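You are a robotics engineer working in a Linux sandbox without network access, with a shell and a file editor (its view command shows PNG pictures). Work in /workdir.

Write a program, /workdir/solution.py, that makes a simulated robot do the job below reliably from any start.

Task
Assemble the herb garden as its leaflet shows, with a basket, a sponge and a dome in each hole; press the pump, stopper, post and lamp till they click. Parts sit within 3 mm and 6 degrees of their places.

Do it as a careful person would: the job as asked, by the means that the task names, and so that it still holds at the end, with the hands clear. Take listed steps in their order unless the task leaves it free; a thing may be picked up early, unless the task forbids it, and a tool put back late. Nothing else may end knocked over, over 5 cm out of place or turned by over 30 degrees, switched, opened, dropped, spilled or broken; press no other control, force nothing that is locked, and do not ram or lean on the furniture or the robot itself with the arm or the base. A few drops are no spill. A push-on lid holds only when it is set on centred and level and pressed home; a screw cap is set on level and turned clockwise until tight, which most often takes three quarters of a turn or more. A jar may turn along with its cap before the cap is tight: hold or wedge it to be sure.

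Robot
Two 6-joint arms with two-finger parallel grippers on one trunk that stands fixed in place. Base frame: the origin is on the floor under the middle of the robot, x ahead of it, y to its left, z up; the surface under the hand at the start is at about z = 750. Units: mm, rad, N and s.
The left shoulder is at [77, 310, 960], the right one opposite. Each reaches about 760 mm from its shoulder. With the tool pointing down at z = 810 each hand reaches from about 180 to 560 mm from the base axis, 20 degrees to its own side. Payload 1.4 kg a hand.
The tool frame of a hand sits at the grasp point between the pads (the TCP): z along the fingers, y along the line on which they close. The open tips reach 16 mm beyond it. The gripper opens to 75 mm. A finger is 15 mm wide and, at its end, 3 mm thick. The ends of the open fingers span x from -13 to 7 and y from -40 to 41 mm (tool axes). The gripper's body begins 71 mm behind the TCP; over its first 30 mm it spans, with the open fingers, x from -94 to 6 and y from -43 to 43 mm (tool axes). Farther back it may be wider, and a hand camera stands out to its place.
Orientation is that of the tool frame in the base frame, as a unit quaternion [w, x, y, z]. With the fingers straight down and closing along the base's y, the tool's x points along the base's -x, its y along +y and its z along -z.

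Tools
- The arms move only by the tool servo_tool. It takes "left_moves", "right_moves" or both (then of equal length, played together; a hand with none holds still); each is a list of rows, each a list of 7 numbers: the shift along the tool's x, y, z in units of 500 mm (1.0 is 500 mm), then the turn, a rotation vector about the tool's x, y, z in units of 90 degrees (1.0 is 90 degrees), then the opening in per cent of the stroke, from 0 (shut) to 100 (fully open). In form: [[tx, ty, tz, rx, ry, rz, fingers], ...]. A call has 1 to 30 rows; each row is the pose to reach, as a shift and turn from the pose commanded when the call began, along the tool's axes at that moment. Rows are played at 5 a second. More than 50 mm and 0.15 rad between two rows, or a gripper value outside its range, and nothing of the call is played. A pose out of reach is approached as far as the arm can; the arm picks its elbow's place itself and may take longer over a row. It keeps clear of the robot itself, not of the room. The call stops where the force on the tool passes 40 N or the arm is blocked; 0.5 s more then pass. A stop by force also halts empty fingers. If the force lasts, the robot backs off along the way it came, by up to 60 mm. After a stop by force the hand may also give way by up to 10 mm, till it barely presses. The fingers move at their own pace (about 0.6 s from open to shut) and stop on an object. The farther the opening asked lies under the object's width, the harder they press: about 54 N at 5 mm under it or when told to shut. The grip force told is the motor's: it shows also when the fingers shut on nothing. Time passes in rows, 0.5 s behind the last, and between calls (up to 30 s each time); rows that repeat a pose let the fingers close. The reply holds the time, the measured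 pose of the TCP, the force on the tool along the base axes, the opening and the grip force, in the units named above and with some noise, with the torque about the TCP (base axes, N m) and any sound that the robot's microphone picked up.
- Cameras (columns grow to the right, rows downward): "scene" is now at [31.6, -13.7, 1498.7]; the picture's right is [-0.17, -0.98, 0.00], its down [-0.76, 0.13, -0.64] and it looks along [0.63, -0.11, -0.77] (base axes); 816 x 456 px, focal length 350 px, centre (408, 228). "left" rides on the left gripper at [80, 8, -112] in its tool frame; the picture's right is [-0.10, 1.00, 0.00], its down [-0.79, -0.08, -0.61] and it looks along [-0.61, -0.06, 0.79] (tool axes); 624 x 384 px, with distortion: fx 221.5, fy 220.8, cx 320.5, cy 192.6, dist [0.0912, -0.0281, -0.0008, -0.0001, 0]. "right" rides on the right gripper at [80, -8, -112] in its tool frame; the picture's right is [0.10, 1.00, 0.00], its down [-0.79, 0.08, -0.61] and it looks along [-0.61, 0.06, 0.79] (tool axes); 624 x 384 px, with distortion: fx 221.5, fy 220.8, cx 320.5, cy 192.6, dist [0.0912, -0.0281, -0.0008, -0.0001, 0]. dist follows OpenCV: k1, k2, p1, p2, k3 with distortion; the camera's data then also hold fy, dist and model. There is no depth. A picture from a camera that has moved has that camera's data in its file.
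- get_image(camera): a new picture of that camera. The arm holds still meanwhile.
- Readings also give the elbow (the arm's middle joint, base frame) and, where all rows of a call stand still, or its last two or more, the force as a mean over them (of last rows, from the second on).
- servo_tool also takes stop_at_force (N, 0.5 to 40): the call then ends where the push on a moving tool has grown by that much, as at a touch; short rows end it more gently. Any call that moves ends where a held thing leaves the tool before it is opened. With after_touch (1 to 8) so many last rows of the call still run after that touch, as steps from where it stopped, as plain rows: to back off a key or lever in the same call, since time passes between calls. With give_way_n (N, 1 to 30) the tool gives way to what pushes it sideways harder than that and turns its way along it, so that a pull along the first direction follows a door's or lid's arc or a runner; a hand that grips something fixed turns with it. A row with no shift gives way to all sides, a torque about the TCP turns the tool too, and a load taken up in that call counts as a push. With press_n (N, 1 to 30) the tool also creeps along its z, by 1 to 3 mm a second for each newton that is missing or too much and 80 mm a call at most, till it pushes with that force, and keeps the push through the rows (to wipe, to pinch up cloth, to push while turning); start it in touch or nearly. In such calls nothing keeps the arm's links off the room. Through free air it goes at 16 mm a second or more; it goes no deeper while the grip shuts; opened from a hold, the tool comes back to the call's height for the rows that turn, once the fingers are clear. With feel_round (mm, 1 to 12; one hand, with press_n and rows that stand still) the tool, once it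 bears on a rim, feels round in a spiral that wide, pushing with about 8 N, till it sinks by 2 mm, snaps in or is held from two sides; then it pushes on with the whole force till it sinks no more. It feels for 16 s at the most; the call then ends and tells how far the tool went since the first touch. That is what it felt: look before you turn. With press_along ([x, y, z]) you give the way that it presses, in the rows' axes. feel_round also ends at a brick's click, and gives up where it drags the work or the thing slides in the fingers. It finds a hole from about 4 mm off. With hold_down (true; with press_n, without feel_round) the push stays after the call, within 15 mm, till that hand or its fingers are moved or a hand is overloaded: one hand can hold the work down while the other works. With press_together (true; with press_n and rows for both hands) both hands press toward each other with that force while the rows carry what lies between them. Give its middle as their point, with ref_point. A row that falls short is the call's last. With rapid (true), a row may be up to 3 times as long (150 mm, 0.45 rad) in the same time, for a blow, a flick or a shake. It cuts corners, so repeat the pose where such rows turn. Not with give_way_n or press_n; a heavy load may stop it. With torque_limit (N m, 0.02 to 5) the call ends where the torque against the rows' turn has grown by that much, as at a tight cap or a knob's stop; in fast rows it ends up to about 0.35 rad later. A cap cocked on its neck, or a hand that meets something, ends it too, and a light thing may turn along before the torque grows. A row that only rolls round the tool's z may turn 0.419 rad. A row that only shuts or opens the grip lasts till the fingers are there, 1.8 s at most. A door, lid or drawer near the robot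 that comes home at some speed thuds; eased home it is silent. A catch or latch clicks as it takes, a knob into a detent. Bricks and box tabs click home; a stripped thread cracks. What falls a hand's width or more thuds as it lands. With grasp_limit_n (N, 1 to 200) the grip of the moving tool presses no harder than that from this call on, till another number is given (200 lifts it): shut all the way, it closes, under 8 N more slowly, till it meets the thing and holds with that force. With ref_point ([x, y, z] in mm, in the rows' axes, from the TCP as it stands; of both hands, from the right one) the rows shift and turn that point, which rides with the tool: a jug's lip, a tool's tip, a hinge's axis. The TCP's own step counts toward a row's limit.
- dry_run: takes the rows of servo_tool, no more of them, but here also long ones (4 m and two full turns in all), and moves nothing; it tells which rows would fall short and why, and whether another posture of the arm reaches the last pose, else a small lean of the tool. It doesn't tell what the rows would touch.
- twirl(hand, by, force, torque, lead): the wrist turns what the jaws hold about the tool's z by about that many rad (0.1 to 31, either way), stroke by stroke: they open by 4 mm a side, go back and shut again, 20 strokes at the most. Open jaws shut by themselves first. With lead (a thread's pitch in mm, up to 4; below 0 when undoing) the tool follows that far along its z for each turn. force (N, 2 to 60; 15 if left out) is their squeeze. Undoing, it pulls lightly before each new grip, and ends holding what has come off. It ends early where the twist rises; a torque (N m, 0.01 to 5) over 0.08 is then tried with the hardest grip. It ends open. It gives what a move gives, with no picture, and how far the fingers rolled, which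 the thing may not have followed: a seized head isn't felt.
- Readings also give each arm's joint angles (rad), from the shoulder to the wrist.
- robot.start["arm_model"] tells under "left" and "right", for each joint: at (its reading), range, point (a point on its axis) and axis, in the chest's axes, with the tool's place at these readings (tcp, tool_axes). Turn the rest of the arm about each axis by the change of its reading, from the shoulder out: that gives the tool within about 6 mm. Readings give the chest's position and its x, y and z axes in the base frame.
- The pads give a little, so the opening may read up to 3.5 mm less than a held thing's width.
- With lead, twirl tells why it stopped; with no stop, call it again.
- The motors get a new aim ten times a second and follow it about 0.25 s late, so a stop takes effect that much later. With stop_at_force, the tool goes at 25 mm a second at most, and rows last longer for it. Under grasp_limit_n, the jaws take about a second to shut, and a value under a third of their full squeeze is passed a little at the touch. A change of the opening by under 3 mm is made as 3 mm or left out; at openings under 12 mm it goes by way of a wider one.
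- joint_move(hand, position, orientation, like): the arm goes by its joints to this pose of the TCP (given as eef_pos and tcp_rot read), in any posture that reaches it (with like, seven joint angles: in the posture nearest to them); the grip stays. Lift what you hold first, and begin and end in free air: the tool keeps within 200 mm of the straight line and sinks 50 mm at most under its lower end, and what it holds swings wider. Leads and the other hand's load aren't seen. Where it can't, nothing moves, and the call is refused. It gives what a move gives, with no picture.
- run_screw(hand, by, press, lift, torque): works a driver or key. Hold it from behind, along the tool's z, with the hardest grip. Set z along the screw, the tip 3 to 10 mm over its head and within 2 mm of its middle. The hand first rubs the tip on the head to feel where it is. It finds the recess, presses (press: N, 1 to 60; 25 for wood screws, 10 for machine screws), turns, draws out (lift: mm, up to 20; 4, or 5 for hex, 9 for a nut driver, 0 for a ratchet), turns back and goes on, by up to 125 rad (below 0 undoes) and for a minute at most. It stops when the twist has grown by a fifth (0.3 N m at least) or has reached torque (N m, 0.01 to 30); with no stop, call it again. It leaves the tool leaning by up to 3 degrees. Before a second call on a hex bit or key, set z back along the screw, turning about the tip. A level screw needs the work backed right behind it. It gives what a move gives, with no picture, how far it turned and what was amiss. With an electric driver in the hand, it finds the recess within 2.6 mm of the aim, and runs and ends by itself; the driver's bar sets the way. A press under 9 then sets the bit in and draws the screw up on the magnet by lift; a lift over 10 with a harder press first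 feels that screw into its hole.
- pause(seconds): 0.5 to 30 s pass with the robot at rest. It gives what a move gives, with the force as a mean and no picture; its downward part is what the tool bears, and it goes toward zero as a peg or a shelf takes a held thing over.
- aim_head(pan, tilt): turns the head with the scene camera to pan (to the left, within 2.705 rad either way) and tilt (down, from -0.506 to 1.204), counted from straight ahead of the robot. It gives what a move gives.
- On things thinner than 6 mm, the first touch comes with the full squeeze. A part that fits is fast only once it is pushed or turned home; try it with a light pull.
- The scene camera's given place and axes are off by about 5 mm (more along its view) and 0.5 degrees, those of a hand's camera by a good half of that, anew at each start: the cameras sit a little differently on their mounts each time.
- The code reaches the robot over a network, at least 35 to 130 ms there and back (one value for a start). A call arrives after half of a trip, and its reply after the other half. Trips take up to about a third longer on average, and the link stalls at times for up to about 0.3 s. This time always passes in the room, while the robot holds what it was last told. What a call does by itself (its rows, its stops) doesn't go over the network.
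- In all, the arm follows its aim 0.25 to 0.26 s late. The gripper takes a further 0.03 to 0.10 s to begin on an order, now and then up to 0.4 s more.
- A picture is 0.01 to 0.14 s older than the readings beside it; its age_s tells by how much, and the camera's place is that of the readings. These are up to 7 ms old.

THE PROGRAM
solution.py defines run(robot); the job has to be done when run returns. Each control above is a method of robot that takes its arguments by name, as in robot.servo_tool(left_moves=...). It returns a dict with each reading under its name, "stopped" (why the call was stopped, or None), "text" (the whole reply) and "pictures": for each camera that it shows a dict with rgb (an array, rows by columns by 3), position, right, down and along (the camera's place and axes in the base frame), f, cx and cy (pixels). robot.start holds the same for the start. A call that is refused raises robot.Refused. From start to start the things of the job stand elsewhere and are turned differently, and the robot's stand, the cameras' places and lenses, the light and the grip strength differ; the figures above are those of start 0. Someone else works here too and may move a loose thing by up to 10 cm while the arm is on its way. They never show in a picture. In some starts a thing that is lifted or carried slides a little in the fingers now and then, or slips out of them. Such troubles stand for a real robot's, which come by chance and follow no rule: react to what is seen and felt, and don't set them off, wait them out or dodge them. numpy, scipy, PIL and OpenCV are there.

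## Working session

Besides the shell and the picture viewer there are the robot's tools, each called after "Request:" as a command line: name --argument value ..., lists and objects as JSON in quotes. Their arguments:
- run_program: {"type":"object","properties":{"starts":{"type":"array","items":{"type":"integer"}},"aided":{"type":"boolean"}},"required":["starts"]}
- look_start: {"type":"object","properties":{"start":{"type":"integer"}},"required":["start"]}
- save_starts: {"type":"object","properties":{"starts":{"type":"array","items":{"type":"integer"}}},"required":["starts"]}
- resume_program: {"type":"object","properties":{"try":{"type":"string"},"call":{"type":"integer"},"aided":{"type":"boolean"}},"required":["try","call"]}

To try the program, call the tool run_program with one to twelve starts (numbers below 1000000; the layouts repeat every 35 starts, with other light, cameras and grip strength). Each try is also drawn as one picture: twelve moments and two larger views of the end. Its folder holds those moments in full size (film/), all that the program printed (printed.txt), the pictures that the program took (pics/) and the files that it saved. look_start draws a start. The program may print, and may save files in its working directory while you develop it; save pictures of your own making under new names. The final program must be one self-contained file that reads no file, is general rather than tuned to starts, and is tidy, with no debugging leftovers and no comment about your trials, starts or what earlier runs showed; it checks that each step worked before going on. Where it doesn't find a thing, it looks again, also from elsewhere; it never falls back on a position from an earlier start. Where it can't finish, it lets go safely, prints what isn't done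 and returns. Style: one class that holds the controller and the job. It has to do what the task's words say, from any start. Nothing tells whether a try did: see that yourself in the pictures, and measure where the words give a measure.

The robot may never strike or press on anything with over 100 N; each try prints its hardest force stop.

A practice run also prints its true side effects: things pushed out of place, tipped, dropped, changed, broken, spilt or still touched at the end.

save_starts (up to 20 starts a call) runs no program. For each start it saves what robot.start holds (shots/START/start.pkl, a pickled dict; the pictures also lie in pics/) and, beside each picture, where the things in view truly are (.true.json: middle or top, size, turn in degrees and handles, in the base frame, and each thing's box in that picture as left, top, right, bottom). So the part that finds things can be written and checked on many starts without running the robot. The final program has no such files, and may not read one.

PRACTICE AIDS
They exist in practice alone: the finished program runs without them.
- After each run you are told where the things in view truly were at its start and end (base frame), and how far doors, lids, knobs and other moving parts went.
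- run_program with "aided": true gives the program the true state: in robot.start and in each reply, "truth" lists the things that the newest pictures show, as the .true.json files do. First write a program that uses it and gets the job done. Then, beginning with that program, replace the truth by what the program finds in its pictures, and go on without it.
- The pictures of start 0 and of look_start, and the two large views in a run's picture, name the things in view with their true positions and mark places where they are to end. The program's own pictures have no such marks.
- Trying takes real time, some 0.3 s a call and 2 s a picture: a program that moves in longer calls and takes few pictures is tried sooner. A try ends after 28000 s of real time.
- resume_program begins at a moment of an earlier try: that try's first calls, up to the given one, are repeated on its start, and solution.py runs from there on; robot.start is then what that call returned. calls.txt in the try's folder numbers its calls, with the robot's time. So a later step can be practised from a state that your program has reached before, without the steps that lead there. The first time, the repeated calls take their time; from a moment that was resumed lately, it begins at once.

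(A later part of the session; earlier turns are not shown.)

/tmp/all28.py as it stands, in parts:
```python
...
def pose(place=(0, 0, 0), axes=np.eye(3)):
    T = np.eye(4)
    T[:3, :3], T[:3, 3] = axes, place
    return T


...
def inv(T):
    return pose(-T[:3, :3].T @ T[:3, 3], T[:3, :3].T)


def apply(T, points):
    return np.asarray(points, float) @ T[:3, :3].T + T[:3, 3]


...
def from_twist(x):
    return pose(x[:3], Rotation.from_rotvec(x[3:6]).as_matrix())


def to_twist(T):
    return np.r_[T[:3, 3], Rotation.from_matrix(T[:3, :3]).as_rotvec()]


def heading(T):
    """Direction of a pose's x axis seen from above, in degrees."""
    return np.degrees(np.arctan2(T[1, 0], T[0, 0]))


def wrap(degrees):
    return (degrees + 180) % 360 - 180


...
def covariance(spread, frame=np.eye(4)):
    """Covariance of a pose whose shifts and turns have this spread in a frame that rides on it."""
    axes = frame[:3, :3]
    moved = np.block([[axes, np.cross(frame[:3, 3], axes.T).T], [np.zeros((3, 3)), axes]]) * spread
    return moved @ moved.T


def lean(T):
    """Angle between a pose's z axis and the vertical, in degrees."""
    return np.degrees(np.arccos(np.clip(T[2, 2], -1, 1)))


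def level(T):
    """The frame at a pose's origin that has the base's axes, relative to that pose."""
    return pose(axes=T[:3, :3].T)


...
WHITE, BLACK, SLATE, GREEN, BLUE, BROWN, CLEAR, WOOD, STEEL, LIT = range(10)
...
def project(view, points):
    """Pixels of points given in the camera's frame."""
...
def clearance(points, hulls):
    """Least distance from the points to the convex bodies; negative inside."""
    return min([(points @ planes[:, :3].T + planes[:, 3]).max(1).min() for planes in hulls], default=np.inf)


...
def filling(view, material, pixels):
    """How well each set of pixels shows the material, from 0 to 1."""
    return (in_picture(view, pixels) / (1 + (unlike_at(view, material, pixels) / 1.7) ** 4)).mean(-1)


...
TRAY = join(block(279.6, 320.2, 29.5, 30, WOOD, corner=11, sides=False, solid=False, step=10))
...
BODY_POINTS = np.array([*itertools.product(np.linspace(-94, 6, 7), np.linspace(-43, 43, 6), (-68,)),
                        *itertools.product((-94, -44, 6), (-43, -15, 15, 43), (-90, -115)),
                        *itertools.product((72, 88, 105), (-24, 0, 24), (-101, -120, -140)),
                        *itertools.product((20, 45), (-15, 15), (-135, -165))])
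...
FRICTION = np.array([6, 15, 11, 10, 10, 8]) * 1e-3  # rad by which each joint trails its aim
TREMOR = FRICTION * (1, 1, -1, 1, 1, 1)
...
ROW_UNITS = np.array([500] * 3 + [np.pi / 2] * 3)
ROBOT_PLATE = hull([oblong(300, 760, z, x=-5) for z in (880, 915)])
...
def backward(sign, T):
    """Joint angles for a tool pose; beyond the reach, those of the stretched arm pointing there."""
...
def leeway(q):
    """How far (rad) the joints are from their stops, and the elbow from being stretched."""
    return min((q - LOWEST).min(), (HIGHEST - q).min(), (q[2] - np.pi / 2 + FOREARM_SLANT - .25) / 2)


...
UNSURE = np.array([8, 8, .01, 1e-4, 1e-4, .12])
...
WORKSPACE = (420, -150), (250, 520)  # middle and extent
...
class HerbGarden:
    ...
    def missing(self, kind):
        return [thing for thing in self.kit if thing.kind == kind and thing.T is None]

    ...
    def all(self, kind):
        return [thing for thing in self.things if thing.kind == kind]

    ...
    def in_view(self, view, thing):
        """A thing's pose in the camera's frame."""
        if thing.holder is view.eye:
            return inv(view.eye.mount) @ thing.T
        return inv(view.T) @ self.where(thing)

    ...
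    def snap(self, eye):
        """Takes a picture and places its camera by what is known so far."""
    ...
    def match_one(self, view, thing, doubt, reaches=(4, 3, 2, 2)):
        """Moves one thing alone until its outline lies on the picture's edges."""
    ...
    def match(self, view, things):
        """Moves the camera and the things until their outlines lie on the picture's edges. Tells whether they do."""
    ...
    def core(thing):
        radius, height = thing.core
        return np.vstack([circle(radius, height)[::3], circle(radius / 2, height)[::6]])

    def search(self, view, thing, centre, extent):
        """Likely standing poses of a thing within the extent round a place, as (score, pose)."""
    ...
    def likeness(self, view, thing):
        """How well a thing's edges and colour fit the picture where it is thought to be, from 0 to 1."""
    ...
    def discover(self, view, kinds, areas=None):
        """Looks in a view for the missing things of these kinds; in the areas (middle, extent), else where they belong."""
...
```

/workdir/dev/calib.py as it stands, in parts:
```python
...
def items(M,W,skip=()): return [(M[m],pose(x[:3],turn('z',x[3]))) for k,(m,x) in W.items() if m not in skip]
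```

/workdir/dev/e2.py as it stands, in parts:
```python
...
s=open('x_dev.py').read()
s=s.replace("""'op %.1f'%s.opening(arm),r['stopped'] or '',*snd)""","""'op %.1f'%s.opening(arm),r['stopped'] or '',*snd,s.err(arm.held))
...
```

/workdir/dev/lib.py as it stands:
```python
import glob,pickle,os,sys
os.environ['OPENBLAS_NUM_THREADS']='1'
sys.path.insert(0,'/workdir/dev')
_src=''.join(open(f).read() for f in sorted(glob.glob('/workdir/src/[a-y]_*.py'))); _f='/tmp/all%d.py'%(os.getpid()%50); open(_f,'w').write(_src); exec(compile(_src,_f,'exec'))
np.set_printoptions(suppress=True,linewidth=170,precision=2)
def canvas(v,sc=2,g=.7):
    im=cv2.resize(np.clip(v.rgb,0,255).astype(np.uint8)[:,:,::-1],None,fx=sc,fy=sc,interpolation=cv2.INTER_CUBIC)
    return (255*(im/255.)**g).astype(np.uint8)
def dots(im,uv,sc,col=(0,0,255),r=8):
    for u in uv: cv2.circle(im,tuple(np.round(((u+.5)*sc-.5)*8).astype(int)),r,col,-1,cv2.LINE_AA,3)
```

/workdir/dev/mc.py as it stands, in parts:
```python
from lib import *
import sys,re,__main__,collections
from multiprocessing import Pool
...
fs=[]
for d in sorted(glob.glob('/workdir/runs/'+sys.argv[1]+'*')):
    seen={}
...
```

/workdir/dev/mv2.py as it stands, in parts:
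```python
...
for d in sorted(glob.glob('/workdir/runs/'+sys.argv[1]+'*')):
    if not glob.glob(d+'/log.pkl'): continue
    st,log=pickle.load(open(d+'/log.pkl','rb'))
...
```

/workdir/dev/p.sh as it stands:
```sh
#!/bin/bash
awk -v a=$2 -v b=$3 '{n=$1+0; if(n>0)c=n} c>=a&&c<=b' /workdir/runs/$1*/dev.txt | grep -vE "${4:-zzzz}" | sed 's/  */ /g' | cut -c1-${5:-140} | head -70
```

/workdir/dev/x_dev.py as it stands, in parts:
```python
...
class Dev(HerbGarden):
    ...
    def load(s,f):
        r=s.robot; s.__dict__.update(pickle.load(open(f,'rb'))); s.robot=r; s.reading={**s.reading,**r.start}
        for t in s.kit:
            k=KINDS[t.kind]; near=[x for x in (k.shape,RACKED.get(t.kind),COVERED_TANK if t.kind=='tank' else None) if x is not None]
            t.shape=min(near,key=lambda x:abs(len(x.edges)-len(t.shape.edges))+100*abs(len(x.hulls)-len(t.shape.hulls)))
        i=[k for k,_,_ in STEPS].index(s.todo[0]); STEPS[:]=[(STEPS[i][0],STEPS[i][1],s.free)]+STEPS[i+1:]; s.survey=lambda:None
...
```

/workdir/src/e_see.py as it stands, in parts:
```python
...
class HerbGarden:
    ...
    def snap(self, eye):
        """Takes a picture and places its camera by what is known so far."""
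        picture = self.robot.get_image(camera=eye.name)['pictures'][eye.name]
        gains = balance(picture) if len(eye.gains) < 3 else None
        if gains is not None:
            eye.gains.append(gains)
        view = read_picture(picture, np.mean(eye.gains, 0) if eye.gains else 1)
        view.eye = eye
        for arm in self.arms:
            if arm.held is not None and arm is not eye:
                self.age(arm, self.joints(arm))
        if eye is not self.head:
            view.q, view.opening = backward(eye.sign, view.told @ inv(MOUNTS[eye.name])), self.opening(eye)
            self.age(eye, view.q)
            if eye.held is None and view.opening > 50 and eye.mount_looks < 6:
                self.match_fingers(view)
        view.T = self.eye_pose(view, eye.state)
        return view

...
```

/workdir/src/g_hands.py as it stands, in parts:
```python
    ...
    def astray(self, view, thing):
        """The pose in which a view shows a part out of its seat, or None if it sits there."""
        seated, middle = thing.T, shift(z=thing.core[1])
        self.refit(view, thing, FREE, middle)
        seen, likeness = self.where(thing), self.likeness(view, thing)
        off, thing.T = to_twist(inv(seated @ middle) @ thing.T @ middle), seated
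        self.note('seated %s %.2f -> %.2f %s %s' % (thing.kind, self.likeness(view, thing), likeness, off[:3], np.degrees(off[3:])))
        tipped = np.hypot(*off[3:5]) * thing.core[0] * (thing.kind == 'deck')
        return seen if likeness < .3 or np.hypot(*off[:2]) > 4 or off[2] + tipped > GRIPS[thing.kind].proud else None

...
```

View /workdir/dev/m.png

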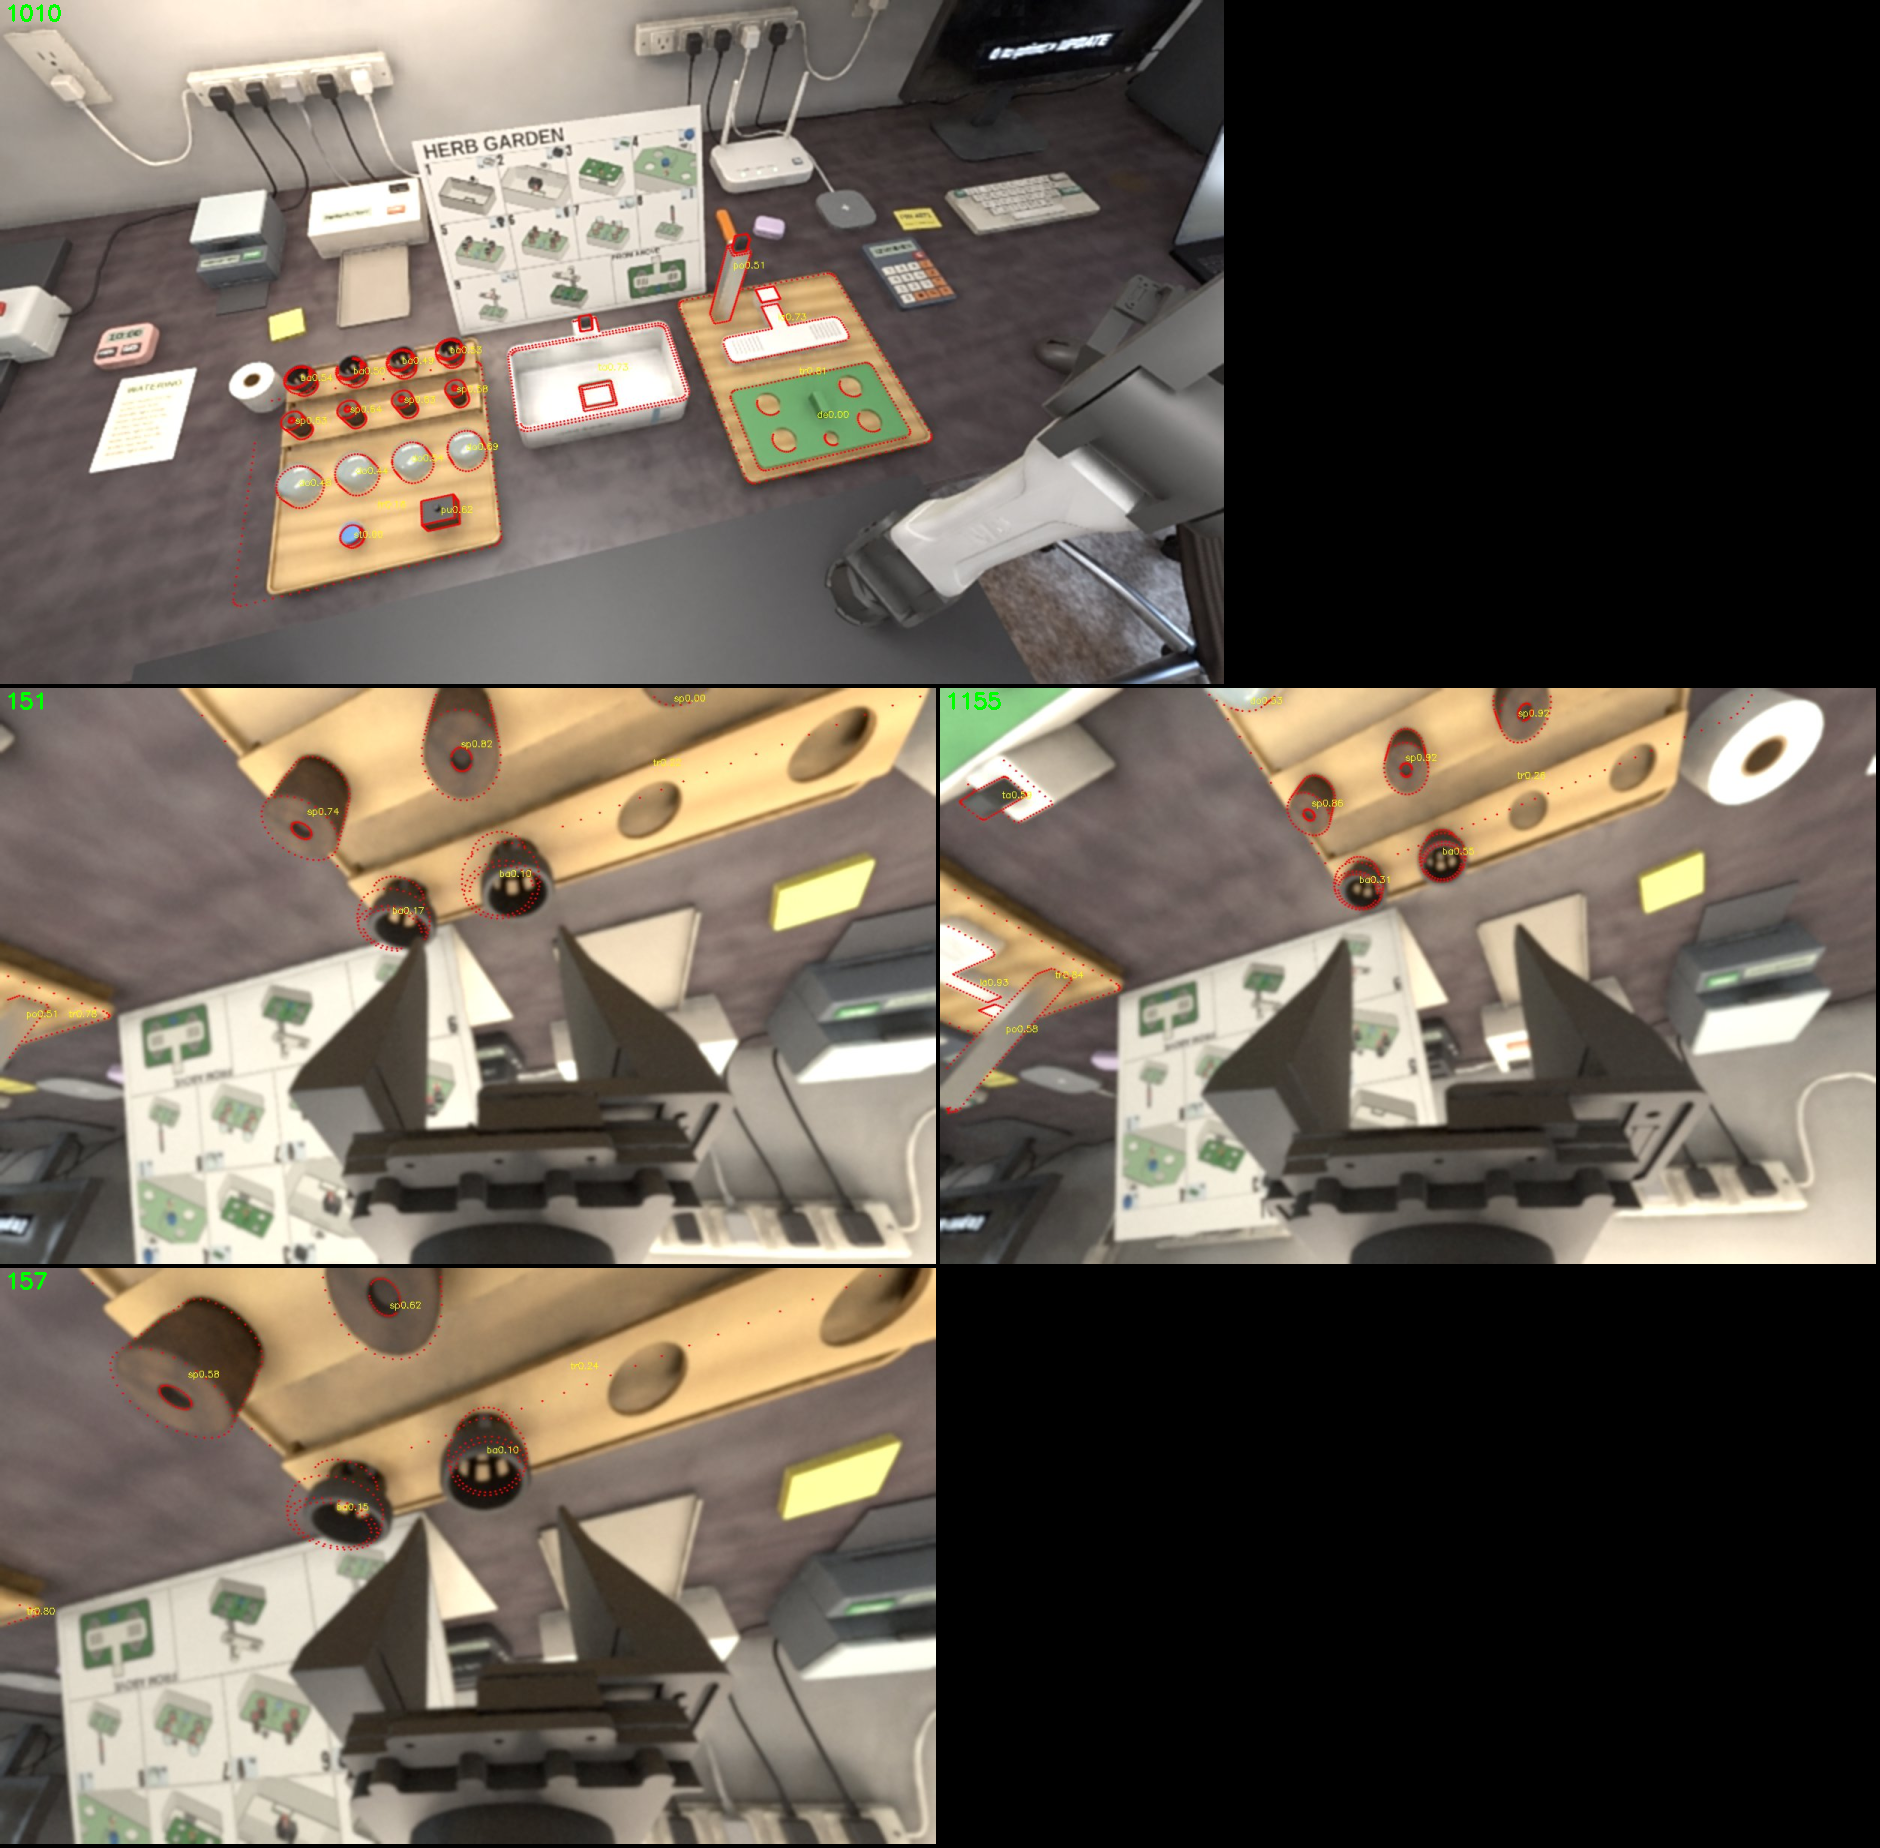

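```bash
cd /workdir/dev; grep -h 'find tray' /workdir/runs/021*/dev.txt | awk '{print $4,$NF}' | tr '\n' ' '; cat > tr.py <<'E'
from lib import *
import sys
from multiprocessing import Pool
class R:
    def __init__(s,st,log): s.start=st; s.log=log; s.i=0; s.Refused=KeyError
    def get_image(s,camera):
        c=[c for n,k,c in s.log if n=='get_image'][0]; p=dict(c['pictures']['scene']); p['rgb']=cv2.imdecode(p['rgb'],1); return {'pictures':{'scene':p}}
class G(HerbGarden):
    def note(s,*a): pass
exec(os.environ.get('PATCH',''))
def setup(d):
    st,log=pickle.load(open(d+'/log.pkl','rb')); i=[n for n,k,c in log].index('get_image'); g=G(R(st,log)); g.reading=log[i-1][2]; return g,g.snap(g.head),st
def one(d):
    g,v,st=setup(d); g.discover(v,['tray']); return d[-3:],[(round(t.match,2),round(heading(t.T))%180) for t in g.all('tray')]
if __name__=='__main__':
  if len(sys.argv)>2:
    g,v,st=setup(glob.glob('/workdir/runs/'+sys.argv[1])[0]); t=g.missing('tray')[0]; c=sorted([x for x in g.search(v,t,*WORKSPACE) if x[1][1,3]>0],key=first,reverse=True)
    for sc,T in c[:8]:
        t.T=T; l0=g.likeness(v,t); g.match_one(v,t,covariance(UNSURE,level(T))); print('%.2f'%sc,T[:2,3],round(heading(T)),'%.2f -> %.2f'%(l0,g.likeness(v,t)),t.T[:2,3],round(heading(t.T),1))
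  else:
    out=Pool(4).map(one,[d for d in sorted(glob.glob('/workdir/runs/'+sys.argv[1]+'*')) if os.path.exists(d+'/log.pkl')])
    print(len(out),'min',min(m for _,o in out for m,_ in o),'bad',[o for o in out if len(o[1])<2 or any(abs(h-90)>2 for _,h in o[1])])
E
echo; python3 tr.py 021_start139 1
```

```text
0.69 90/0 0.61 90/0 0.77 90/0 0.72 90/0 0.73 90/0 0.62 90/0 0.61 90/0 0.65 90/0 0.73 90/0 0.70 90/0 0.68 90/0 0.65 90/0 0.77 90/0 0.67 90/0 0.74 90/0 0.65 90/0 0.70 90/0 0.68 90/0 0.77 90/0 0.70 90/0 0.76 90/0 0.62 180/0 0.72 90/0 0.66 90/0 
0.50 [388.92 212.76] 90 0.55 -> 0.61 [390.4  218.42] 89.6
0.44 [388.92 219.82] 90 0.57 -> 0.59 [390.47 222.51] 89.7
0.44 [367.74 233.94] 0 0.48 -> 0.62 [369.83 238.45] -0.4
0.43 [367.74 205.69] 0 0.51 -> 0.59 [369.78 202.81] -0.2
0.42 [367.74 241.  ] 0 0.50 -> 0.62 [369.89 238.62] -0.4
0.39 [388.92 212.76] 87 0.48 -> 0.61 [390.45 218.45] 89.6
0.38 [367.74 233.94] 177 0.41 -> 0.62 [369.83 238.45] 179.6
0.37 [388.92 219.82] 87 0.52 -> 0.61 [390.47 218.5 ] 89.6
```

```bash
cd /workdir/dev; cat > tr2.py <<'E'
from tr import *
def two(d):
    g,v,st=setup(d); t=g.missing('tray')[0]; cand=g.search(v,t,*WORKSPACE); out=[]
    for side in (-1,1):
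        best={}
        for o in (0,1):
            c=sorted([x for x in cand if (x[1][1,3]+150)*side>0 and (abs(heading(x[1])%180-90)<45)==o],key=first,reverse=True)[:3]; r=[(0,0,0)]
            for sc,T in c:
                t.T=T; g.match_one(v,t,covariance(UNSURE,level(T)))
                ring=TRAY.edges[:,:3]*(.92,.93,1)
                r.append((g.likeness(v,t),filling(v,WOOD,project(v,apply(g.in_view(v,t),ring))),filling(v,WOOD,project(v,apply(g.in_view(v,t),g.core(t))))))
            best[o]=max(r)
        out.append([*best[1],*best[0]])
    return out
R_=np.array(Pool(4).map(two,[d for d in sorted(glob.glob('/workdir/runs/0[12][1689]_*')) if os.path.exists(d+'/log.pkl')]))
for s in (0,1):
    r=R_[:,s]; print(len(r),'right fit like/ring/core min',r[:,:3].min(0),'wrong max',r[:,3:].max(0),'margin now %.2f'%(r[:,0]-r[:,3]).min(),'ring^(1/3) %.2f'%(r[:,0]*(r[:,1]/r[:,2])**(1/3)-r[:,3]*(r[:,4]/(r[:,5]+1e-9))**(1/3)).min(),'ring %.2f'%(r[:,0]*r[:,1]-r[:,3]*r[:,4]).min(),(r[:,0]*r[:,1]).min())
E
python3 tr2.py
```

```text
41 right fit like/ring/core min [0.52 0.51 0.54] wrong max [0.53 0.69 0.61] margin now 0.04 ring^(1/3) -0.01 ring 0.02 0.26763049224141494
41 right fit like/ring/core min [0.6  0.67 0.52] wrong max [0.64 0.68 0.87] margin now -0.01 ring^(1/3) 0.09 ring 0.06 0.4158018674054994
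```

```bash
cd /workdir/dev; ./p.sh 021_start129 30 100 'discover|look' 120 | head -50;  python3 - <<'E'
import pickle,numpy as np
for run,kind,a,b in (('021_start129','post',418,432),('021_start136','post',376,390),('021_start135','pump',30,36)):
    st,log=pickle.load(open('/workdir/runs/'+run+'/log.pkl','rb')); prev=None
    for j,(n,k,c) in enumerate(log):
        xs=[x for x in c.get('truth',[]) if kind in x['name']]
        if xs and a-60<j<b:
            cur=(xs[0]['centre'],xs[0]['tilt'])
            if cur!=prev: print(run[-3:],j+1,n,[q for q in k if 'moves' in q],c.get('right_eef_pos'),cur,c.get('heard',''))
            prev=cur
E
```

```text
 30 down r [ -1.2 -3.1 -5.3 | -0.4 0.4 0.1] F [-1.8 -2.6 1.4] op 61.8 
 38 hover r [ -0.2 -0.0 1.0 | -0.1 0.1 0.1] F [ 0.1 0.2 -2. ] op 41.2 ERR [-0.1 0.1 1.5]
 39 in -2 r [ 1.2 1.3 4.8 | 0.3 -0.6 -0.2] F [-1.9 -1.4 8.4] op 41.2 ERR [-1. 0.2 1.3]
 44 hover r [ 0.1 -0.8 0.6 | -0.0 0.1 -0.1] F [-1.1 -0.6 -0.2] op 41.2 ERR [-0.9 0.3 1.1]
 45 in -2 r [ 1.9 1.9 6.0 | 0.2 -0.2 -0.0] F [-0.2 -0.2 8.5] op 41.2 ERR [-1.2 1. -0.5]
 49 hover r [ -0.7 -0.4 0.5 | -0.0 -0.2 -0.2] F [-0.9 0.2 -0.1] op 41.2 ERR [-0.9 0.7 1. ]
 50 in -2 r [ 0.6 0.7 6.1 | 0.5 -0.1 -0.1] F [-1.8 -0.4 8.6] op 41.2 ERR [-0.7 0.6 0.6]
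 56 hover r [ -0.2 -0.7 1.4 | -0.2 0.1 -0.2] F [-0.9 -0.6 -1.3] op 41.2 ERR [-1.2 0.2 0.9]
 57 in -2 r [ 1.2 0.5 5.3 | 0.3 -0.6 -0.1] F [-0.7 -1.8 9.1] op 41.2 ERR [-1. 1.3 0.8]
 63 hover r [ -0.2 0.2 0.5 | 0.1 0.2 0.3] F [-0.3 -0.4 -1.1] op 41.2 ERR [-0.9 0.2 2. ]
 64 in -2 r [ 2.6 0.6 5.1 | 0.2 -0.8 -0.2] F [-2.6 -2.5 8.9] op 41.2 ERR [0.5 0.7 1.6]
 68 hover r [ -0.9 0.9 1.3 | -0.0 0.3 0.3] F [-1. 1.7 -1.4] op 41.2 ERR [-0.8 0.2 1.8]
 73 hover r [ 0.5 0.3 0.5 | 0.1 0.1 -0.6] F [-1.4 -1.8 -0.4] op 41.2 ERR [-0.5 0.5 2. ]
 74 in -2 r [ 1.5 1.4 5.9 | 0.2 -0.5 -0.1] F [-1.4 -1.2 9.9] op 41.2 ERR [-0.7 0.6 0.4]
 83 SETBACK the pump does not go into its seat
 86 PLAN pump right at [271.4 99. 775.3] to [ 282.5 -117.4 756. ] yaw 0 -> -0 tilt 0 0 0.1s
 88 confirm pump 0.00
 88 find pump 0.47 [303.1 156.2 774. ] 91/0
 88 SETBACK the pump is not where it was
 90 PLAN pump left at [303.1 156.2 774. ] to [ 282.6 -117.3 756. ] yaw 1 -> -0 tilt 6 6 0.1s
 93 confirm pump 0.04
 93 find pump 0.68 [288.2 148.3 774. ] 91/0
 93 SETBACK the pump is not where it was
 95 PLAN pump left at [288.2 148.3 774. ] to [ 282.7 -117.3 756. ] yaw -89 -> -90 tilt 12 12 0.1s
 97 confirm pump 0.61
 99 down l [ -1.1 -1.8 -1.6 | 0.1 -0.0 -0.1] F [ 0.4 -0.2 1.8] op 52.0 
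135 1 servo_tool ['left_moves'] [286.8, -172.4, 1003.7] ([320.0, 45.0, 795.0], 0) 
135 31 servo_tool ['right_moves'] [319.3, 39.3, 802.1] ([320.0, 41.0, 795.0], 0) 
135 32 servo_tool ['right_moves'] [320.3, 39.5, 839.2] ([321.0, 42.0, 832.0], 0) 
135 34 servo_tool ['right_moves'] [332.7, 1.1, 893.1] ([321.0, 40.0, 795.0], 0) 
```

```bash
cd /workdir/dev; ./p.sh 021_start129 405 434 'discover' 140; echo; ./p.sh 021_start136 378 390 'discover' 140; python3 - <<'E'
import pickle,numpy as np
st,log=pickle.load(open('/workdir/runs/021_start129/log.pkl','rb'))
for j in (38,39,45,50,57,64,74):
    c=log[j-1][2]; T={x['name'].split()[-1]:x for x in c['truth']}
    print(j,np.subtract(T['pump']['centre'],T['tank']['centre']),T['pump']['yaw'],T['pump']['tilt'],T['tank']['yaw'])
E
```

```text
408 look r [ -0.2 0.1 -0.9 | 0.0 0.0 -0.1] ta70 de42 po30 st92 do87 do57 do28 ba82 sp68
408 REFIT dome 0.36 -> 0.53 [ -1.5 3.4 4.1 | 1.1 2.5 10.6]
408 seated dome 0.36 -> 0.53 [-1.5 3.4 4.1] [ 1.1 2.5 10.6]
 true seat-part ERR [-5.3 -3.2 -4.6]
408 PLAN dome right at [347. 58.4 774. ] to [ 249.8 -183.9 823.9] yaw 62 -> 30 tilt 12 12 0.1s
410 look r [ 1.2 -0.3 0.7 | -0.4 -0.1 0.0] ta98
410 confirm dome 0.81
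412 down r [ -1.3 0.3 -0.7 | 0.1 -0.1 0.1] F [0.5 0. 1.6] op 66.8 
415 REFIT dome 0.71 -> 0.88 [ 1.2 -0.1 0.3 | 0.1 0.4 0.0]
415 look r [ 0.7 -0.9 -0.6 | -0.1 0.0 -0.0] held [ -0.1 0.0 0.1 | -0.0 -0.0 0.0] 0.84 w[ 0.8 -1.1 -0.9] ta98 do84
417 look r [ 0.3 -0.5 -1.8 | 0.1 -0.2 -0.1] held [ 0.0 -0.0 0.2 | 0.0 -0.0 -0.0] 0.74 w[ 0.7 -0.5 -1.7] ta79 de66 po34 st93 do83 do73 do36 b
419 look r [ 0.1 0.3 0.1 | -0.0 -0.0 0.1] held [ -0.1 -0.0 -0.0 | 0.0 -0.1 -0.0] 0.75 w[0.1 0.4 0.2] ta75 de77 po36 st94 do80 do75 do06 ba22
419 hover r [ 0.8 0.5 1.3 | -0.1 -0.2 -0.1] F [0.8 0.4 0.5] op 46.8 ERR [-0.6 0. 1.8]
420 in 1 r [ -0.6 0.2 0.1 | -0.2 0.1 0.4] F [-0.2 -0.6 3.5] op 46.8 ERR [-0.9 0.8 0.6]
424 look r [ 0.3 -0.4 -0.5 | 0.0 0.1 -0.2] ta81 de72 po35 st94 do84 do74 do86 do17
424 seated dome 0.83 -> 0.83 [-0. 0. -0.] [0. 0. 0.]
 true seat-part ERR [-0.7 0.2 0.5]
424 PLAN post right at [ 493.3 -362.5 774. ] to [ 361.2 -119.3 825. ] yaw -1 -> -0 tilt 18 18 0.0s
426 look r [ 0.0 9.2 2.4 | -0.2 -0.3 0.0] 
426 confirm post 0.50
429 look r [ 0.8 -2.0 -0.2 | -0.0 -0.1 -0.2] po08
429 confirm post 0.13
429 find post 0.45 [ 544. -361. 750.] 17/0
429 SETBACK the post is not where it was
431 REACH can: row 1 (row 1: the arm can't take that pose from this posture; short by 0.0 mm and 0.07 rad) right joints allow a t
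431 PLAN post right at [ 544. -361. 750.] to [ 360.3 -120.1 825. ] yaw 17 -> 90 tilt 30 30 0.0s
433 look r FAILED [ 0.0 0.0 0.0 | 0.0 0.0 0.0] tr19 po02
433 confirm post 0.08
433 find post none
433 SETBACK the post is not where it was

378 in 1 l [ -0.2 -2.0 4.9 | -0.8 -0.1 -0.0] F [-0.5 0. 2.6] op 46.8 ERR [ 0.5 0.2 -0.6]
382 look l [ 0.2 0.2 -0.5 | 0.1 0.0 -0.0] ta72 de78 st92 do69 do60 do57
382 seated dome 0.77 -> 0.77 [ 0. 0. -0.] [0. 0. 0.]
 true seat-part ERR [-0.2 1.4 0.5]
382 PLAN post right at [ 552.8 -311. 774. ] to [419.2 -72.3 825. ] yaw -0 -> 1 tilt 24 24 0.0s
385 look r [ 0.8 8.4 0.5 | 0.4 -0.2 0.1] 
385 confirm post 0.66
388 look r [ 0.1 0.1 0.4 | -0.0 -0.1 0.1] po05
388 confirm post 0.12
388 find post none
388 SETBACK the post is not where it was
390 REACH can: row 1 (row 1: the arm can't take that pose from this posture; short by 0.0 mm and 0.052 rad) right joints allow a 
38 [-15.   0.  -6.] -90.0 1 -90.0
39 [-13.   1. -18.] -90.0 1 -90.0
45 [-12.   1. -15.] -90.0 1 -90.0
50 [-12.   0. -16.] -90.0 1 -90.0
57 [-13.   1. -17.] -90.0 1 -90.0
64 [-15.   0. -18.] -90.0 1 -90.0
74 [-13.  -1. -16.] -91.0 1 -90.0
```

```bash
cd /workdir/dev; cat > rc.py <<'E'
from lib import *
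import re
rows=[]
for d in sorted(glob.glob('/workdir/runs/0[12][0-9]_*')):
    if not os.path.exists(d+'/log.pkl') or int(d.split('/')[-1][:3])<15: continue
    st,log=pickle.load(open(d+'/log.pkl','rb'))
    for j,(n,k,c) in enumerate(log):
        if n!='servo_tool': continue
        side='left' if 'left_moves' in k else 'right'; w,x,y,z=c[side+'_tcp_rot']; T=pose(c[side+'_eef_pos'],Rotation.from_quat([x,y,z,w]).as_matrix())
        m=re.search(r'\(row (\d+): ([^;]*); short by ([\d.]+) mm and ([\d.]+)',c['text'])
        if m and not rows[-1][2] and not globals().get('shown'): shown=1; print([q for q in c if 'left' not in q and 'right' not in q]); print([l for l in c['text'].split('\n') if 'short' in l])
        rows.append((d[-3:],j+1,m and m.groups(),len(k[side+'_moves']),side,T))
pickle.dump(rows,open('rc.pkl','wb'))
for r in rows:
    if r[2]: T=r[5]; print(r[0],r[1],r[2][0],'/',r[3],r[2][1][8:28],r[2][2:],r[4][0],T[:3,3].round(),'yaw %.0f tilt %.0f'%(wrap(heading(T)+180),180-lean(T)),'plate %.0f'%clearance(apply(T,BODY_POINTS),[ROBOT_PLATE]),'lee %.2f'%leeway(backward(1 if r[4]=='right' else -1,T)))
g=np.array([clearance(apply(r[5],BODY_POINTS),[ROBOT_PLATE]) for r in rows if not r[2]]); print(np.sort(g)[:40].round())
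E
python3 rc.py | cut -c1-330 | head -40; ./p.sh 021_start129 398 408 discover 150
```

```text
['stopped', 'text', 'time_s', 'chest position', 'chest axes', 'head pan, tilt', 'truth', 'pictures']
['right hand out of reach, approached as far as the arm can: row 3 (row 3: joint 4 at its end (1 is at the shoulder); short by 7.0 mm and 0.0 rad)']
103 417 3 / 4 at its end (1 is at  ('7.0', '0.0') r [ 407. -221. 1152.] yaw -1 tilt 31 plate 270 lee 0.01
103 420 4 / 4 at its end (1 is at  ('4.0', '0.0') r [ 406. -221. 1154.] yaw -1 tilt 31 plate 271 lee 0.01
104 432 4 / 4 at its end (1 is at  ('4.0', '0.0') r [ 148. -560. 1031.] yaw -63 tilt 1 plate 184 lee 0.01
104 435 2 / 4 at its end (1 is at  ('8.0', '0.0') r [ 147. -558. 1028.] yaw -63 tilt 0 plate 181 lee 0.01
115 47 27 / 27 at its end (1 is at  ('11.0', '0.052') l [ 153.  556. 1006.] yaw 59 tilt 5 plate 160 lee 0.01
115 101 23 / 24 at its end (1 is at  ('9.0', '0.017') l [ 164.  553. 1008.] yaw 59 tilt 4 plate 162 lee 0.01
115 331 27 / 27 at its end (1 is at  ('8.0', '0.017') l [ 147.  552. 1009.] yaw 61 tilt 5 plate 162 lee 0.02
129 431 1 / 2 can't take that pose ('0.0', '0.07') r [ 498. -377.  954.] yaw -0 tilt 22 plate 203 lee 0.42
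132 34 2 / 5 would meet the robot ('4.0', '0.0') r [209.  56. 825.] yaw 89 tilt 4 plate 22 lee 0.53
132 35 1 / 2 would meet the robot ('22.0', '0.0') r [209.  56. 825.] yaw 89 tilt 4 plate 22 lee 0.53
132 45 1 / 2 would meet the robot ('15.0', '0.0') r [210.  57. 818.] yaw 89 tilt 4 plate 23 lee 0.53
132 51 7 / 8 would meet the robot ('6.0', '0.0') r [210.  57. 818.] yaw 89 tilt 4 plate 23 lee 0.53
132 52 1 / 2 would meet the robot ('15.0', '0.017') r [210.  57. 818.] yaw 89 tilt 4 plate 23 lee 0.53
133 90 4 / 6 would meet the robot ('7.0', '0.0') r [265. 116. 818.] yaw 153 tilt 2 plate 15 lee 0.38
133 91 1 / 2 would meet the robot ('14.0', '0.0') r [265. 115. 818.] yaw 153 tilt 2 plate 15 lee 0.38
133 97 1 / 2 would meet the robot ('10.0', '0.0') r [266. 116. 814.] yaw 153 tilt 2 plate 15 lee 0.39
133 103 7 / 8 would meet the robot ('5.0', '0.0') r [266. 116. 816.] yaw 153 tilt 2 plate 16 lee 0.39
133 104 1 / 2 would meet the robot ('13.0', '0.0') r [267. 115. 816.] yaw 153 tilt 2 plate 16 lee 0.39
134 29 5 / 5 would meet the robot ('3.0', '0.0') l [216. 143. 805.] yaw -90 tilt 1 plate 29 lee 0.68
136 390 1 / 2 can't take that pose ('0.0', '0.052') r [ 552. -318.  958.] yaw -1 tilt 29 plate 247 lee 0.36
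[1. 1. 1. 1. 1. 2. 2. 2. 2. 3. 3. 3. 4. 5. 5. 5. 5. 5. 5. 5. 5. 5. 5. 5. 5. 5. 5. 5. 6. 6. 6. 6. 6. 6. 6. 7. 7. 7. 7. 7.]
399 look r [ -0.1 0.5 -0.6 | -0.1 0.1 0.1] held [ -0.1 0.0 0.4 | -0.0 0.2 -0.0] 0.86 w[-0.4 0.6 -1.2] do85
401 look r [ -0.1 0.5 -2.1 | 0.2 -0.2 -0.0] held [ -0.1 -0.0 0.2 | -0.0 -0.1 0.0] 0.74 w[ 0.4 1. -1.6] ta94 de43 po33 st93 do88 do65 do73 ba80 ba60 sp
403 look r [ 0.2 -0.2 0.2 | -0.1 0.0 -0.1] held [ -0.1 -0.0 0.1 | -0.0 -0.2 0.0] 0.77 w[ 0.4 -0.4 -0. ] ta63 de46 po32 st93 do85 do53 do76 ba78 ba31 s
403 hover r [ -0.0 0.2 -1.1 | 0.2 -0.0 -0.3] F [-0.6 -0.9 0.3] op 46.8 ERR [-1.6 0.2 1.3]
404 in 1 r [ 5.3 2.2 4.9 | 0.3 -1.0 0.1] F [ 0.1 -0.4 6.3] op 46.8 ERR [-1.6 0.2 -0.7]
408 look r [ -0.2 0.1 -0.9 | 0.0 0.0 -0.1] ta70 de42 po30 st92 do87 do57 do28 ba82 sp68
408 REFIT dome 0.36 -> 0.53 [ -1.5 3.4 4.1 | 1.1 2.5 10.6]
408 seated dome 0.36 -> 0.53 [-1.5 3.4 4.1] [ 1.1 2.5 10.6]
 true seat-part ERR [-5.3 -3.2 -4.6]
408 PLAN dome right at [347. 58.4 774. ] to [ 249.8 -183.9 823.9] yaw 62 -> 30 tilt 12 12 0.1s
```

```bash
cd /workdir/dev; cat fin3.py; cat > ins.py <<'E'
import glob,re,sys,numpy as np,collections
np.set_printoptions(suppress=True,precision=1,linewidth=200)
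D=collections.defaultdict(list)
for d in sorted(glob.glob('/workdir/runs/'+sys.argv[1]+'*')):
    kind=None; hov=None
    for l in open(d+'/dev.txt'):
        if ' PLAN ' in l: kind=l.split()[2]
        m=re.match(r' *(\d+) (hover|in -?\d+) +([lr]) \[([^|]*)\|([^\]]*)\] F \[([^\]]*)\].*?(?:ERR \[([^\]]*)\])?\s*$',l)
        if m:
            v=np.array(m[4].split(),float); e=np.array(m[7].split(),float) if m[7] else np.full(3,np.nan)
            if m[2]=='hover': hov=v
            else: D[kind,m[2]].append([*v,*(v[:2]-hov[:2]),*e,*hov[:2],float(m[6].split()[2])])
for k,v in D.items():
    v=np.array(v); r=np.hypot(v[:,0],v[:,1])
    print(k,len(v),'xy',v[:,:2].mean(0),v[:,:2].std(0),'r90/max',np.percentile(r,[90,100]),'z',np.percentile(v[:,2],[0,10,50,90,100]),'drift sd',v[:,3:5].std(0),'hov sd',v[:,8:10].std(0),'ERR',np.nanmean(v[:,5:8],0),np.nanstd(v[:,5:8],0))
E
python3 ins.py '0[12][91]' 2>/dev/null
```

```text
# end state against the places, from the logged truth
import pickle,glob,numpy as np,sys
for d in sorted(glob.glob('/workdir/runs/'+sys.argv[1]+'*')):
    st,log=pickle.load(open(d+'/log.pkl','rb')); tr=[c['truth'] for _,_,c in log if c.get('truth')]
    L=open(d+'/dev.txt').read(); snaps=L.count("HEARD 'snap'"); last=[l for l in L.split('\n') if ' look s' in l][-1]
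    s='%s snaps %d calls %d %s '%(d.split('_')[-1],snaps,len(log),[w for w in last.split() if w[:2]=='la'])
    if tr:
        t=tr[-1]; deck=[x for x in t if 'deck' in x['name']][0]; a=np.radians(deck['yaw']); R=np.array([[np.cos(a),np.sin(a)],[-np.sin(a),np.cos(a)]])
        for k,z in (('basket',811),('sponge',818),('dome',841)):
            e=[(np.linalg.norm(np.abs(R@(np.subtract(x['centre'],deck['centre'])[:2]))-(66,29)),x['centre'][2]-z,x['tilt']) for x in t if k in x['name']]
            s+='| %s xy %.1f z %d tilt %d '%(k,*np.abs(e).max(0))
    print(s)
('pump', 'in -2') 32 xy [ 0.4 -0.1] [1.2 1.3] r90/max [2.7 5.3] z [1.2 1.3 2.2 6.  7.3] drift sd [1.3 1.5] hov sd [0.4 0.5] ERR [-0.3  0.2  0.3] [0.8 0.8 0.7]
('deck', 'in -4') 22 xy [0.6 0.4] [0.5 0.5] r90/max [1.4 1.6] z [-1.4 -1.1 -0.6  0.1  1.5] drift sd [0.7 0.7] hov sd [0.5 0.4] ERR [ 1.2  0.5 -1.2] [0.7 0.7 0.9]
('stopper', 'in -1') 32 xy [ 0.4 -1. ] [0.8 1.4] r90/max [2.9 4.2] z [-0.8  0.1  2.3  7.   7.1] drift sd [1.  1.4] hov sd [0.5 0.4] ERR [ 0.3  0.1 -1. ] [0.8 1.  0.5]
('basket', 'in 26') 86 xy [-0.  -0.7] [0.8 0.9] r90/max [2.1 2.7] z [23.4 24.8 26.8 29.1 31.4] drift sd [1.1 1.3] hov sd [0.7 0.7] ERR [-0.3 -0.1 -0.1] [1.1 0.9 1. ]
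('basket', 'in 2') 86 xy [ 0.1 -0.5] [0.7 0.8] r90/max [1.9 2.6] z [0.5 2.  3.8 5.6 6.9] drift sd [0.9 1.1] hov sd [0.7 0.7] ERR [-0.3 -0.1 -0.1] [0.9 0.9 1.1]
('sponge', 'in 36') 84 xy [-0.2 -0.4] [0.8 0.8] r90/max [1.9 2.9] z [32.6 34.2 36.5 38.8 40. ] drift sd [1.2 1.1] hov sd [0.6 0.7] ERR [ 0.3 -0.3 -0.9] [0.9 1.  0.7]
('sponge', 'in 10') 84 xy [-0.2 -0.6] [0.9 0.8] r90/max [2.1 3. ] z [ 6.9  8.5 10.8 12.9 14.7] drift sd [1.2 1.1] hov sd [0.6 0.7] ERR [ 0.3 -0.4 -1. ] [1.  1.  0.7]
('dome', 'in 1') 98 xy [ 0.1 -0.5] [1.2 1.1] r90/max [2.9 5.7] z [-0.2  0.4  2.2  8.9 11.4] drift sd [1.3 1.2] hov sd [0.5 0.4] ERR [-0.2 -0.1 -0.5] [1.2 0.9 0.8]
('post', 'in 12') 19 xy [-0.1 -0.2] [0.5 0.5] r90/max [1.1 1.7] z [ 9.7 10.9 12.2 14.  17.7] drift sd [0.8 0.8] hov sd [0.5 0.5] ERR [ 0.  -0.3  0.9] [0.6 1.2 4. ]
('post', 'in 3') 19 xy [-0.1  0.2] [0.6 0.3] r90/max [0.8 2. ] z [ 1.7  2.6  3.4  5.1 15.1] drift sd [0.8 0.5] hov sd [0.5 0.5] ERR [-0.2  0.   0.7] [0.7 1.2 3.5]
('lamp', 'in 12') 18 xy [-0.1  0.1] [0.3 0.4] r90/max [0.8 1. ] z [14.2 14.6 15.3 16.1 18.3] drift sd [0.4 0.7] hov sd [0.5 0.5] ERR [nan nan nan] [nan nan nan]
('lamp', 'in 5') 18 xy [3.3 0.4] [1.7 0.5] r90/max [5.4 6.3] z [11.5 12.2 13.1 13.8 14.7] drift sd [1.9 0.5] hov sd [0.5 0.5] ERR [nan nan nan] [nan nan nan]
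```

```bash
cd /workdir/dev; cat > fr.py <<'E'
from lib import *
import re
def rp(c,side):
    w,x,y,z=c[side+'_tcp_rot']; return pose(c[side+'_eef_pos'],Rotation.from_quat([x,y,z,w]).as_matrix())
out=[]
for d in sorted(glob.glob('/workdir/runs/019_*')+glob.glob('/workdir/runs/021_*')):
    st,log=pickle.load(open(d+'/log.pkl','rb')); tag={}; kind=None; txt=open(d+'/dev.txt').read()
    if 'row 1 steps' in txt: continue
    for l in txt.split('\n'):
        if ' PLAN ' in l: kind=l.split()[2]
        m=re.match(r' *(\d+) (in -?\d+) ',l)
        if m: tag[int(m[1])]=(kind,m[2])
    cmd={s:rp(st,s) for s in ('left','right')}; last=st
    for j,(n,k,c) in enumerate(log):
        if n!='servo_tool': continue
        s='left' if 'left_moves' in k else 'right'; sg=1 if s=='right' else -1; rows=np.array(k[s+'_moves'])[:,:6]*ROW_UNITS
        Q=np.array([backward(sg,cmd[s]@from_twist(r)) for r in rows]); a0=backward(sg,cmd[s]); q0=backward(sg,rp(last,s)); q1=backward(sg,rp(c,s))
        if j+1 in tag: out.append(dict(run=d[-3:],side=s,n=j+1,tag=tag[j+1],a0=a0,q0=q0,a1=Q[-1],q1=q1,F=c[s+'_force']))
        cmd[s]=rp(c,s) if c['stopped'] else cmd[s]@from_twist(rows[-1])
        shake=len(Q)>=2 and np.allclose(Q[-2]-Q[-1],-.3*TREMOR,atol=2e-4) or len(Q)==1 and np.allclose(a0-Q[-1],-.3*TREMOR,atol=2e-4)
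        if shake and not c['stopped']: cmd[s]=cmd[s]@from_twist(.7*to_twist(inv(cmd[s])@rp(c,s)))
        last=c
pickle.dump(out,open('fr.pkl','wb')); print(len(out))
E
python3 fr.py; cat > fr2.py <<'E'
from lib import *
np.set_printoptions(precision=1)
O=pickle.load(open('fr.pkl','rb'))
A=[o for o in O if o['tag'] in (('basket','in 26'),('sponge','in 36'),('post','in 12'))]
lag=np.array([o['a1']-o['q1'] for o in A])*1e3; mv=np.array([o['q1']-o['q0'] for o in A])*1e3; da=np.array([o['a1']-o['a0'] for o in A])*1e3; r0=np.array([o['a0']-o['q0'] for o in A])*1e3; g=np.array([o['run']+o['side'] for o in A])
for j in range(6):
    m=abs(mv[:,j])>2; x=lag[:,j]*np.sign(mv[:,j]); within=np.concatenate([x[m&(g==u)]-x[m&(g==u)].mean() for u in set(g[m])]); k=len(set(g[m]))
    print('j%d moved %d/%d lag %.1f±%.1f within %.1f (lead %.1f) | median move %.0f | start resid %.1f | stuck: n %d aim step %.1f'%(j,m.sum(),len(m),x[m].mean(),x[m].std(),np.sqrt((within**2).sum()/max(1,m.sum()-k)),850*FRICTION[j],np.median(abs(mv[:,j])),r0[:,j].std(),(~m).sum(),abs(da[~m,j]).mean() if (~m).any() else 0))
idx={(o['run'],o['n']):o for o in O}; P=[(o,idx[o['run'],o['n']+1]) for o in A if (o['run'],o['n']+1) in idx and o['tag'][0]=='sponge']
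for j in range(6):
    x=np.array([((a['a1']-a['q1'])[j]*s,(b['a1']-b['q1'])[j]*s) for a,b in P for s in [np.sign((a['q1']-a['q0'])[j])] if abs(a['q1']-a['q0'])[j]>.002 and (b['q1']-b['q0'])[j]*s>.002])*1e3
    if len(x)>5: print('j%d stage2 n %d sd1 %.1f sd2 %.1f diff %.1f±%.1f'%(j,len(x),*x.std(0),(x[:,1]-x[:,0]).mean(),(x[:,1]-x[:,0]).std()))
E
python3 fr2.py
```

```text
573
j0 moved 71/180 lag 1.5±2.6 within 2.7 (lead 5.1) | median move 1 | start resid 0.4 | stuck: n 109 aim step 2.1
j1 moved 172/180 lag 13.4±4.7 within 3.8 (lead 12.8) | median move 16 | start resid 0.8 | stuck: n 8 aim step 12.7
j2 moved 180/180 lag 9.4±5.8 within 6.0 (lead 9.3) | median move 52 | start resid 1.1 | stuck: n 0 aim step 0.0
j3 moved 180/180 lag 8.2±5.5 within 5.4 (lead 8.5) | median move 70 | start resid 1.1 | stuck: n 0 aim step 0.0
j4 moved 96/180 lag 3.9±3.2 within 3.1 (lead 8.5) | median move 2 | start resid 0.7 | stuck: n 84 aim step 4.3
j5 moved 83/180 lag 2.8±3.0 within 3.3 (lead 6.8) | median move 2 | start resid 0.7 | stuck: n 97 aim step 3.2
j1 stage2 n 77 sd1 4.7 sd2 4.7 diff -0.2±3.5
j2 stage2 n 80 sd1 5.4 sd2 5.4 diff 1.6±5.6
j3 stage2 n 80 sd1 5.3 sd2 5.8 diff 1.7±5.6
```

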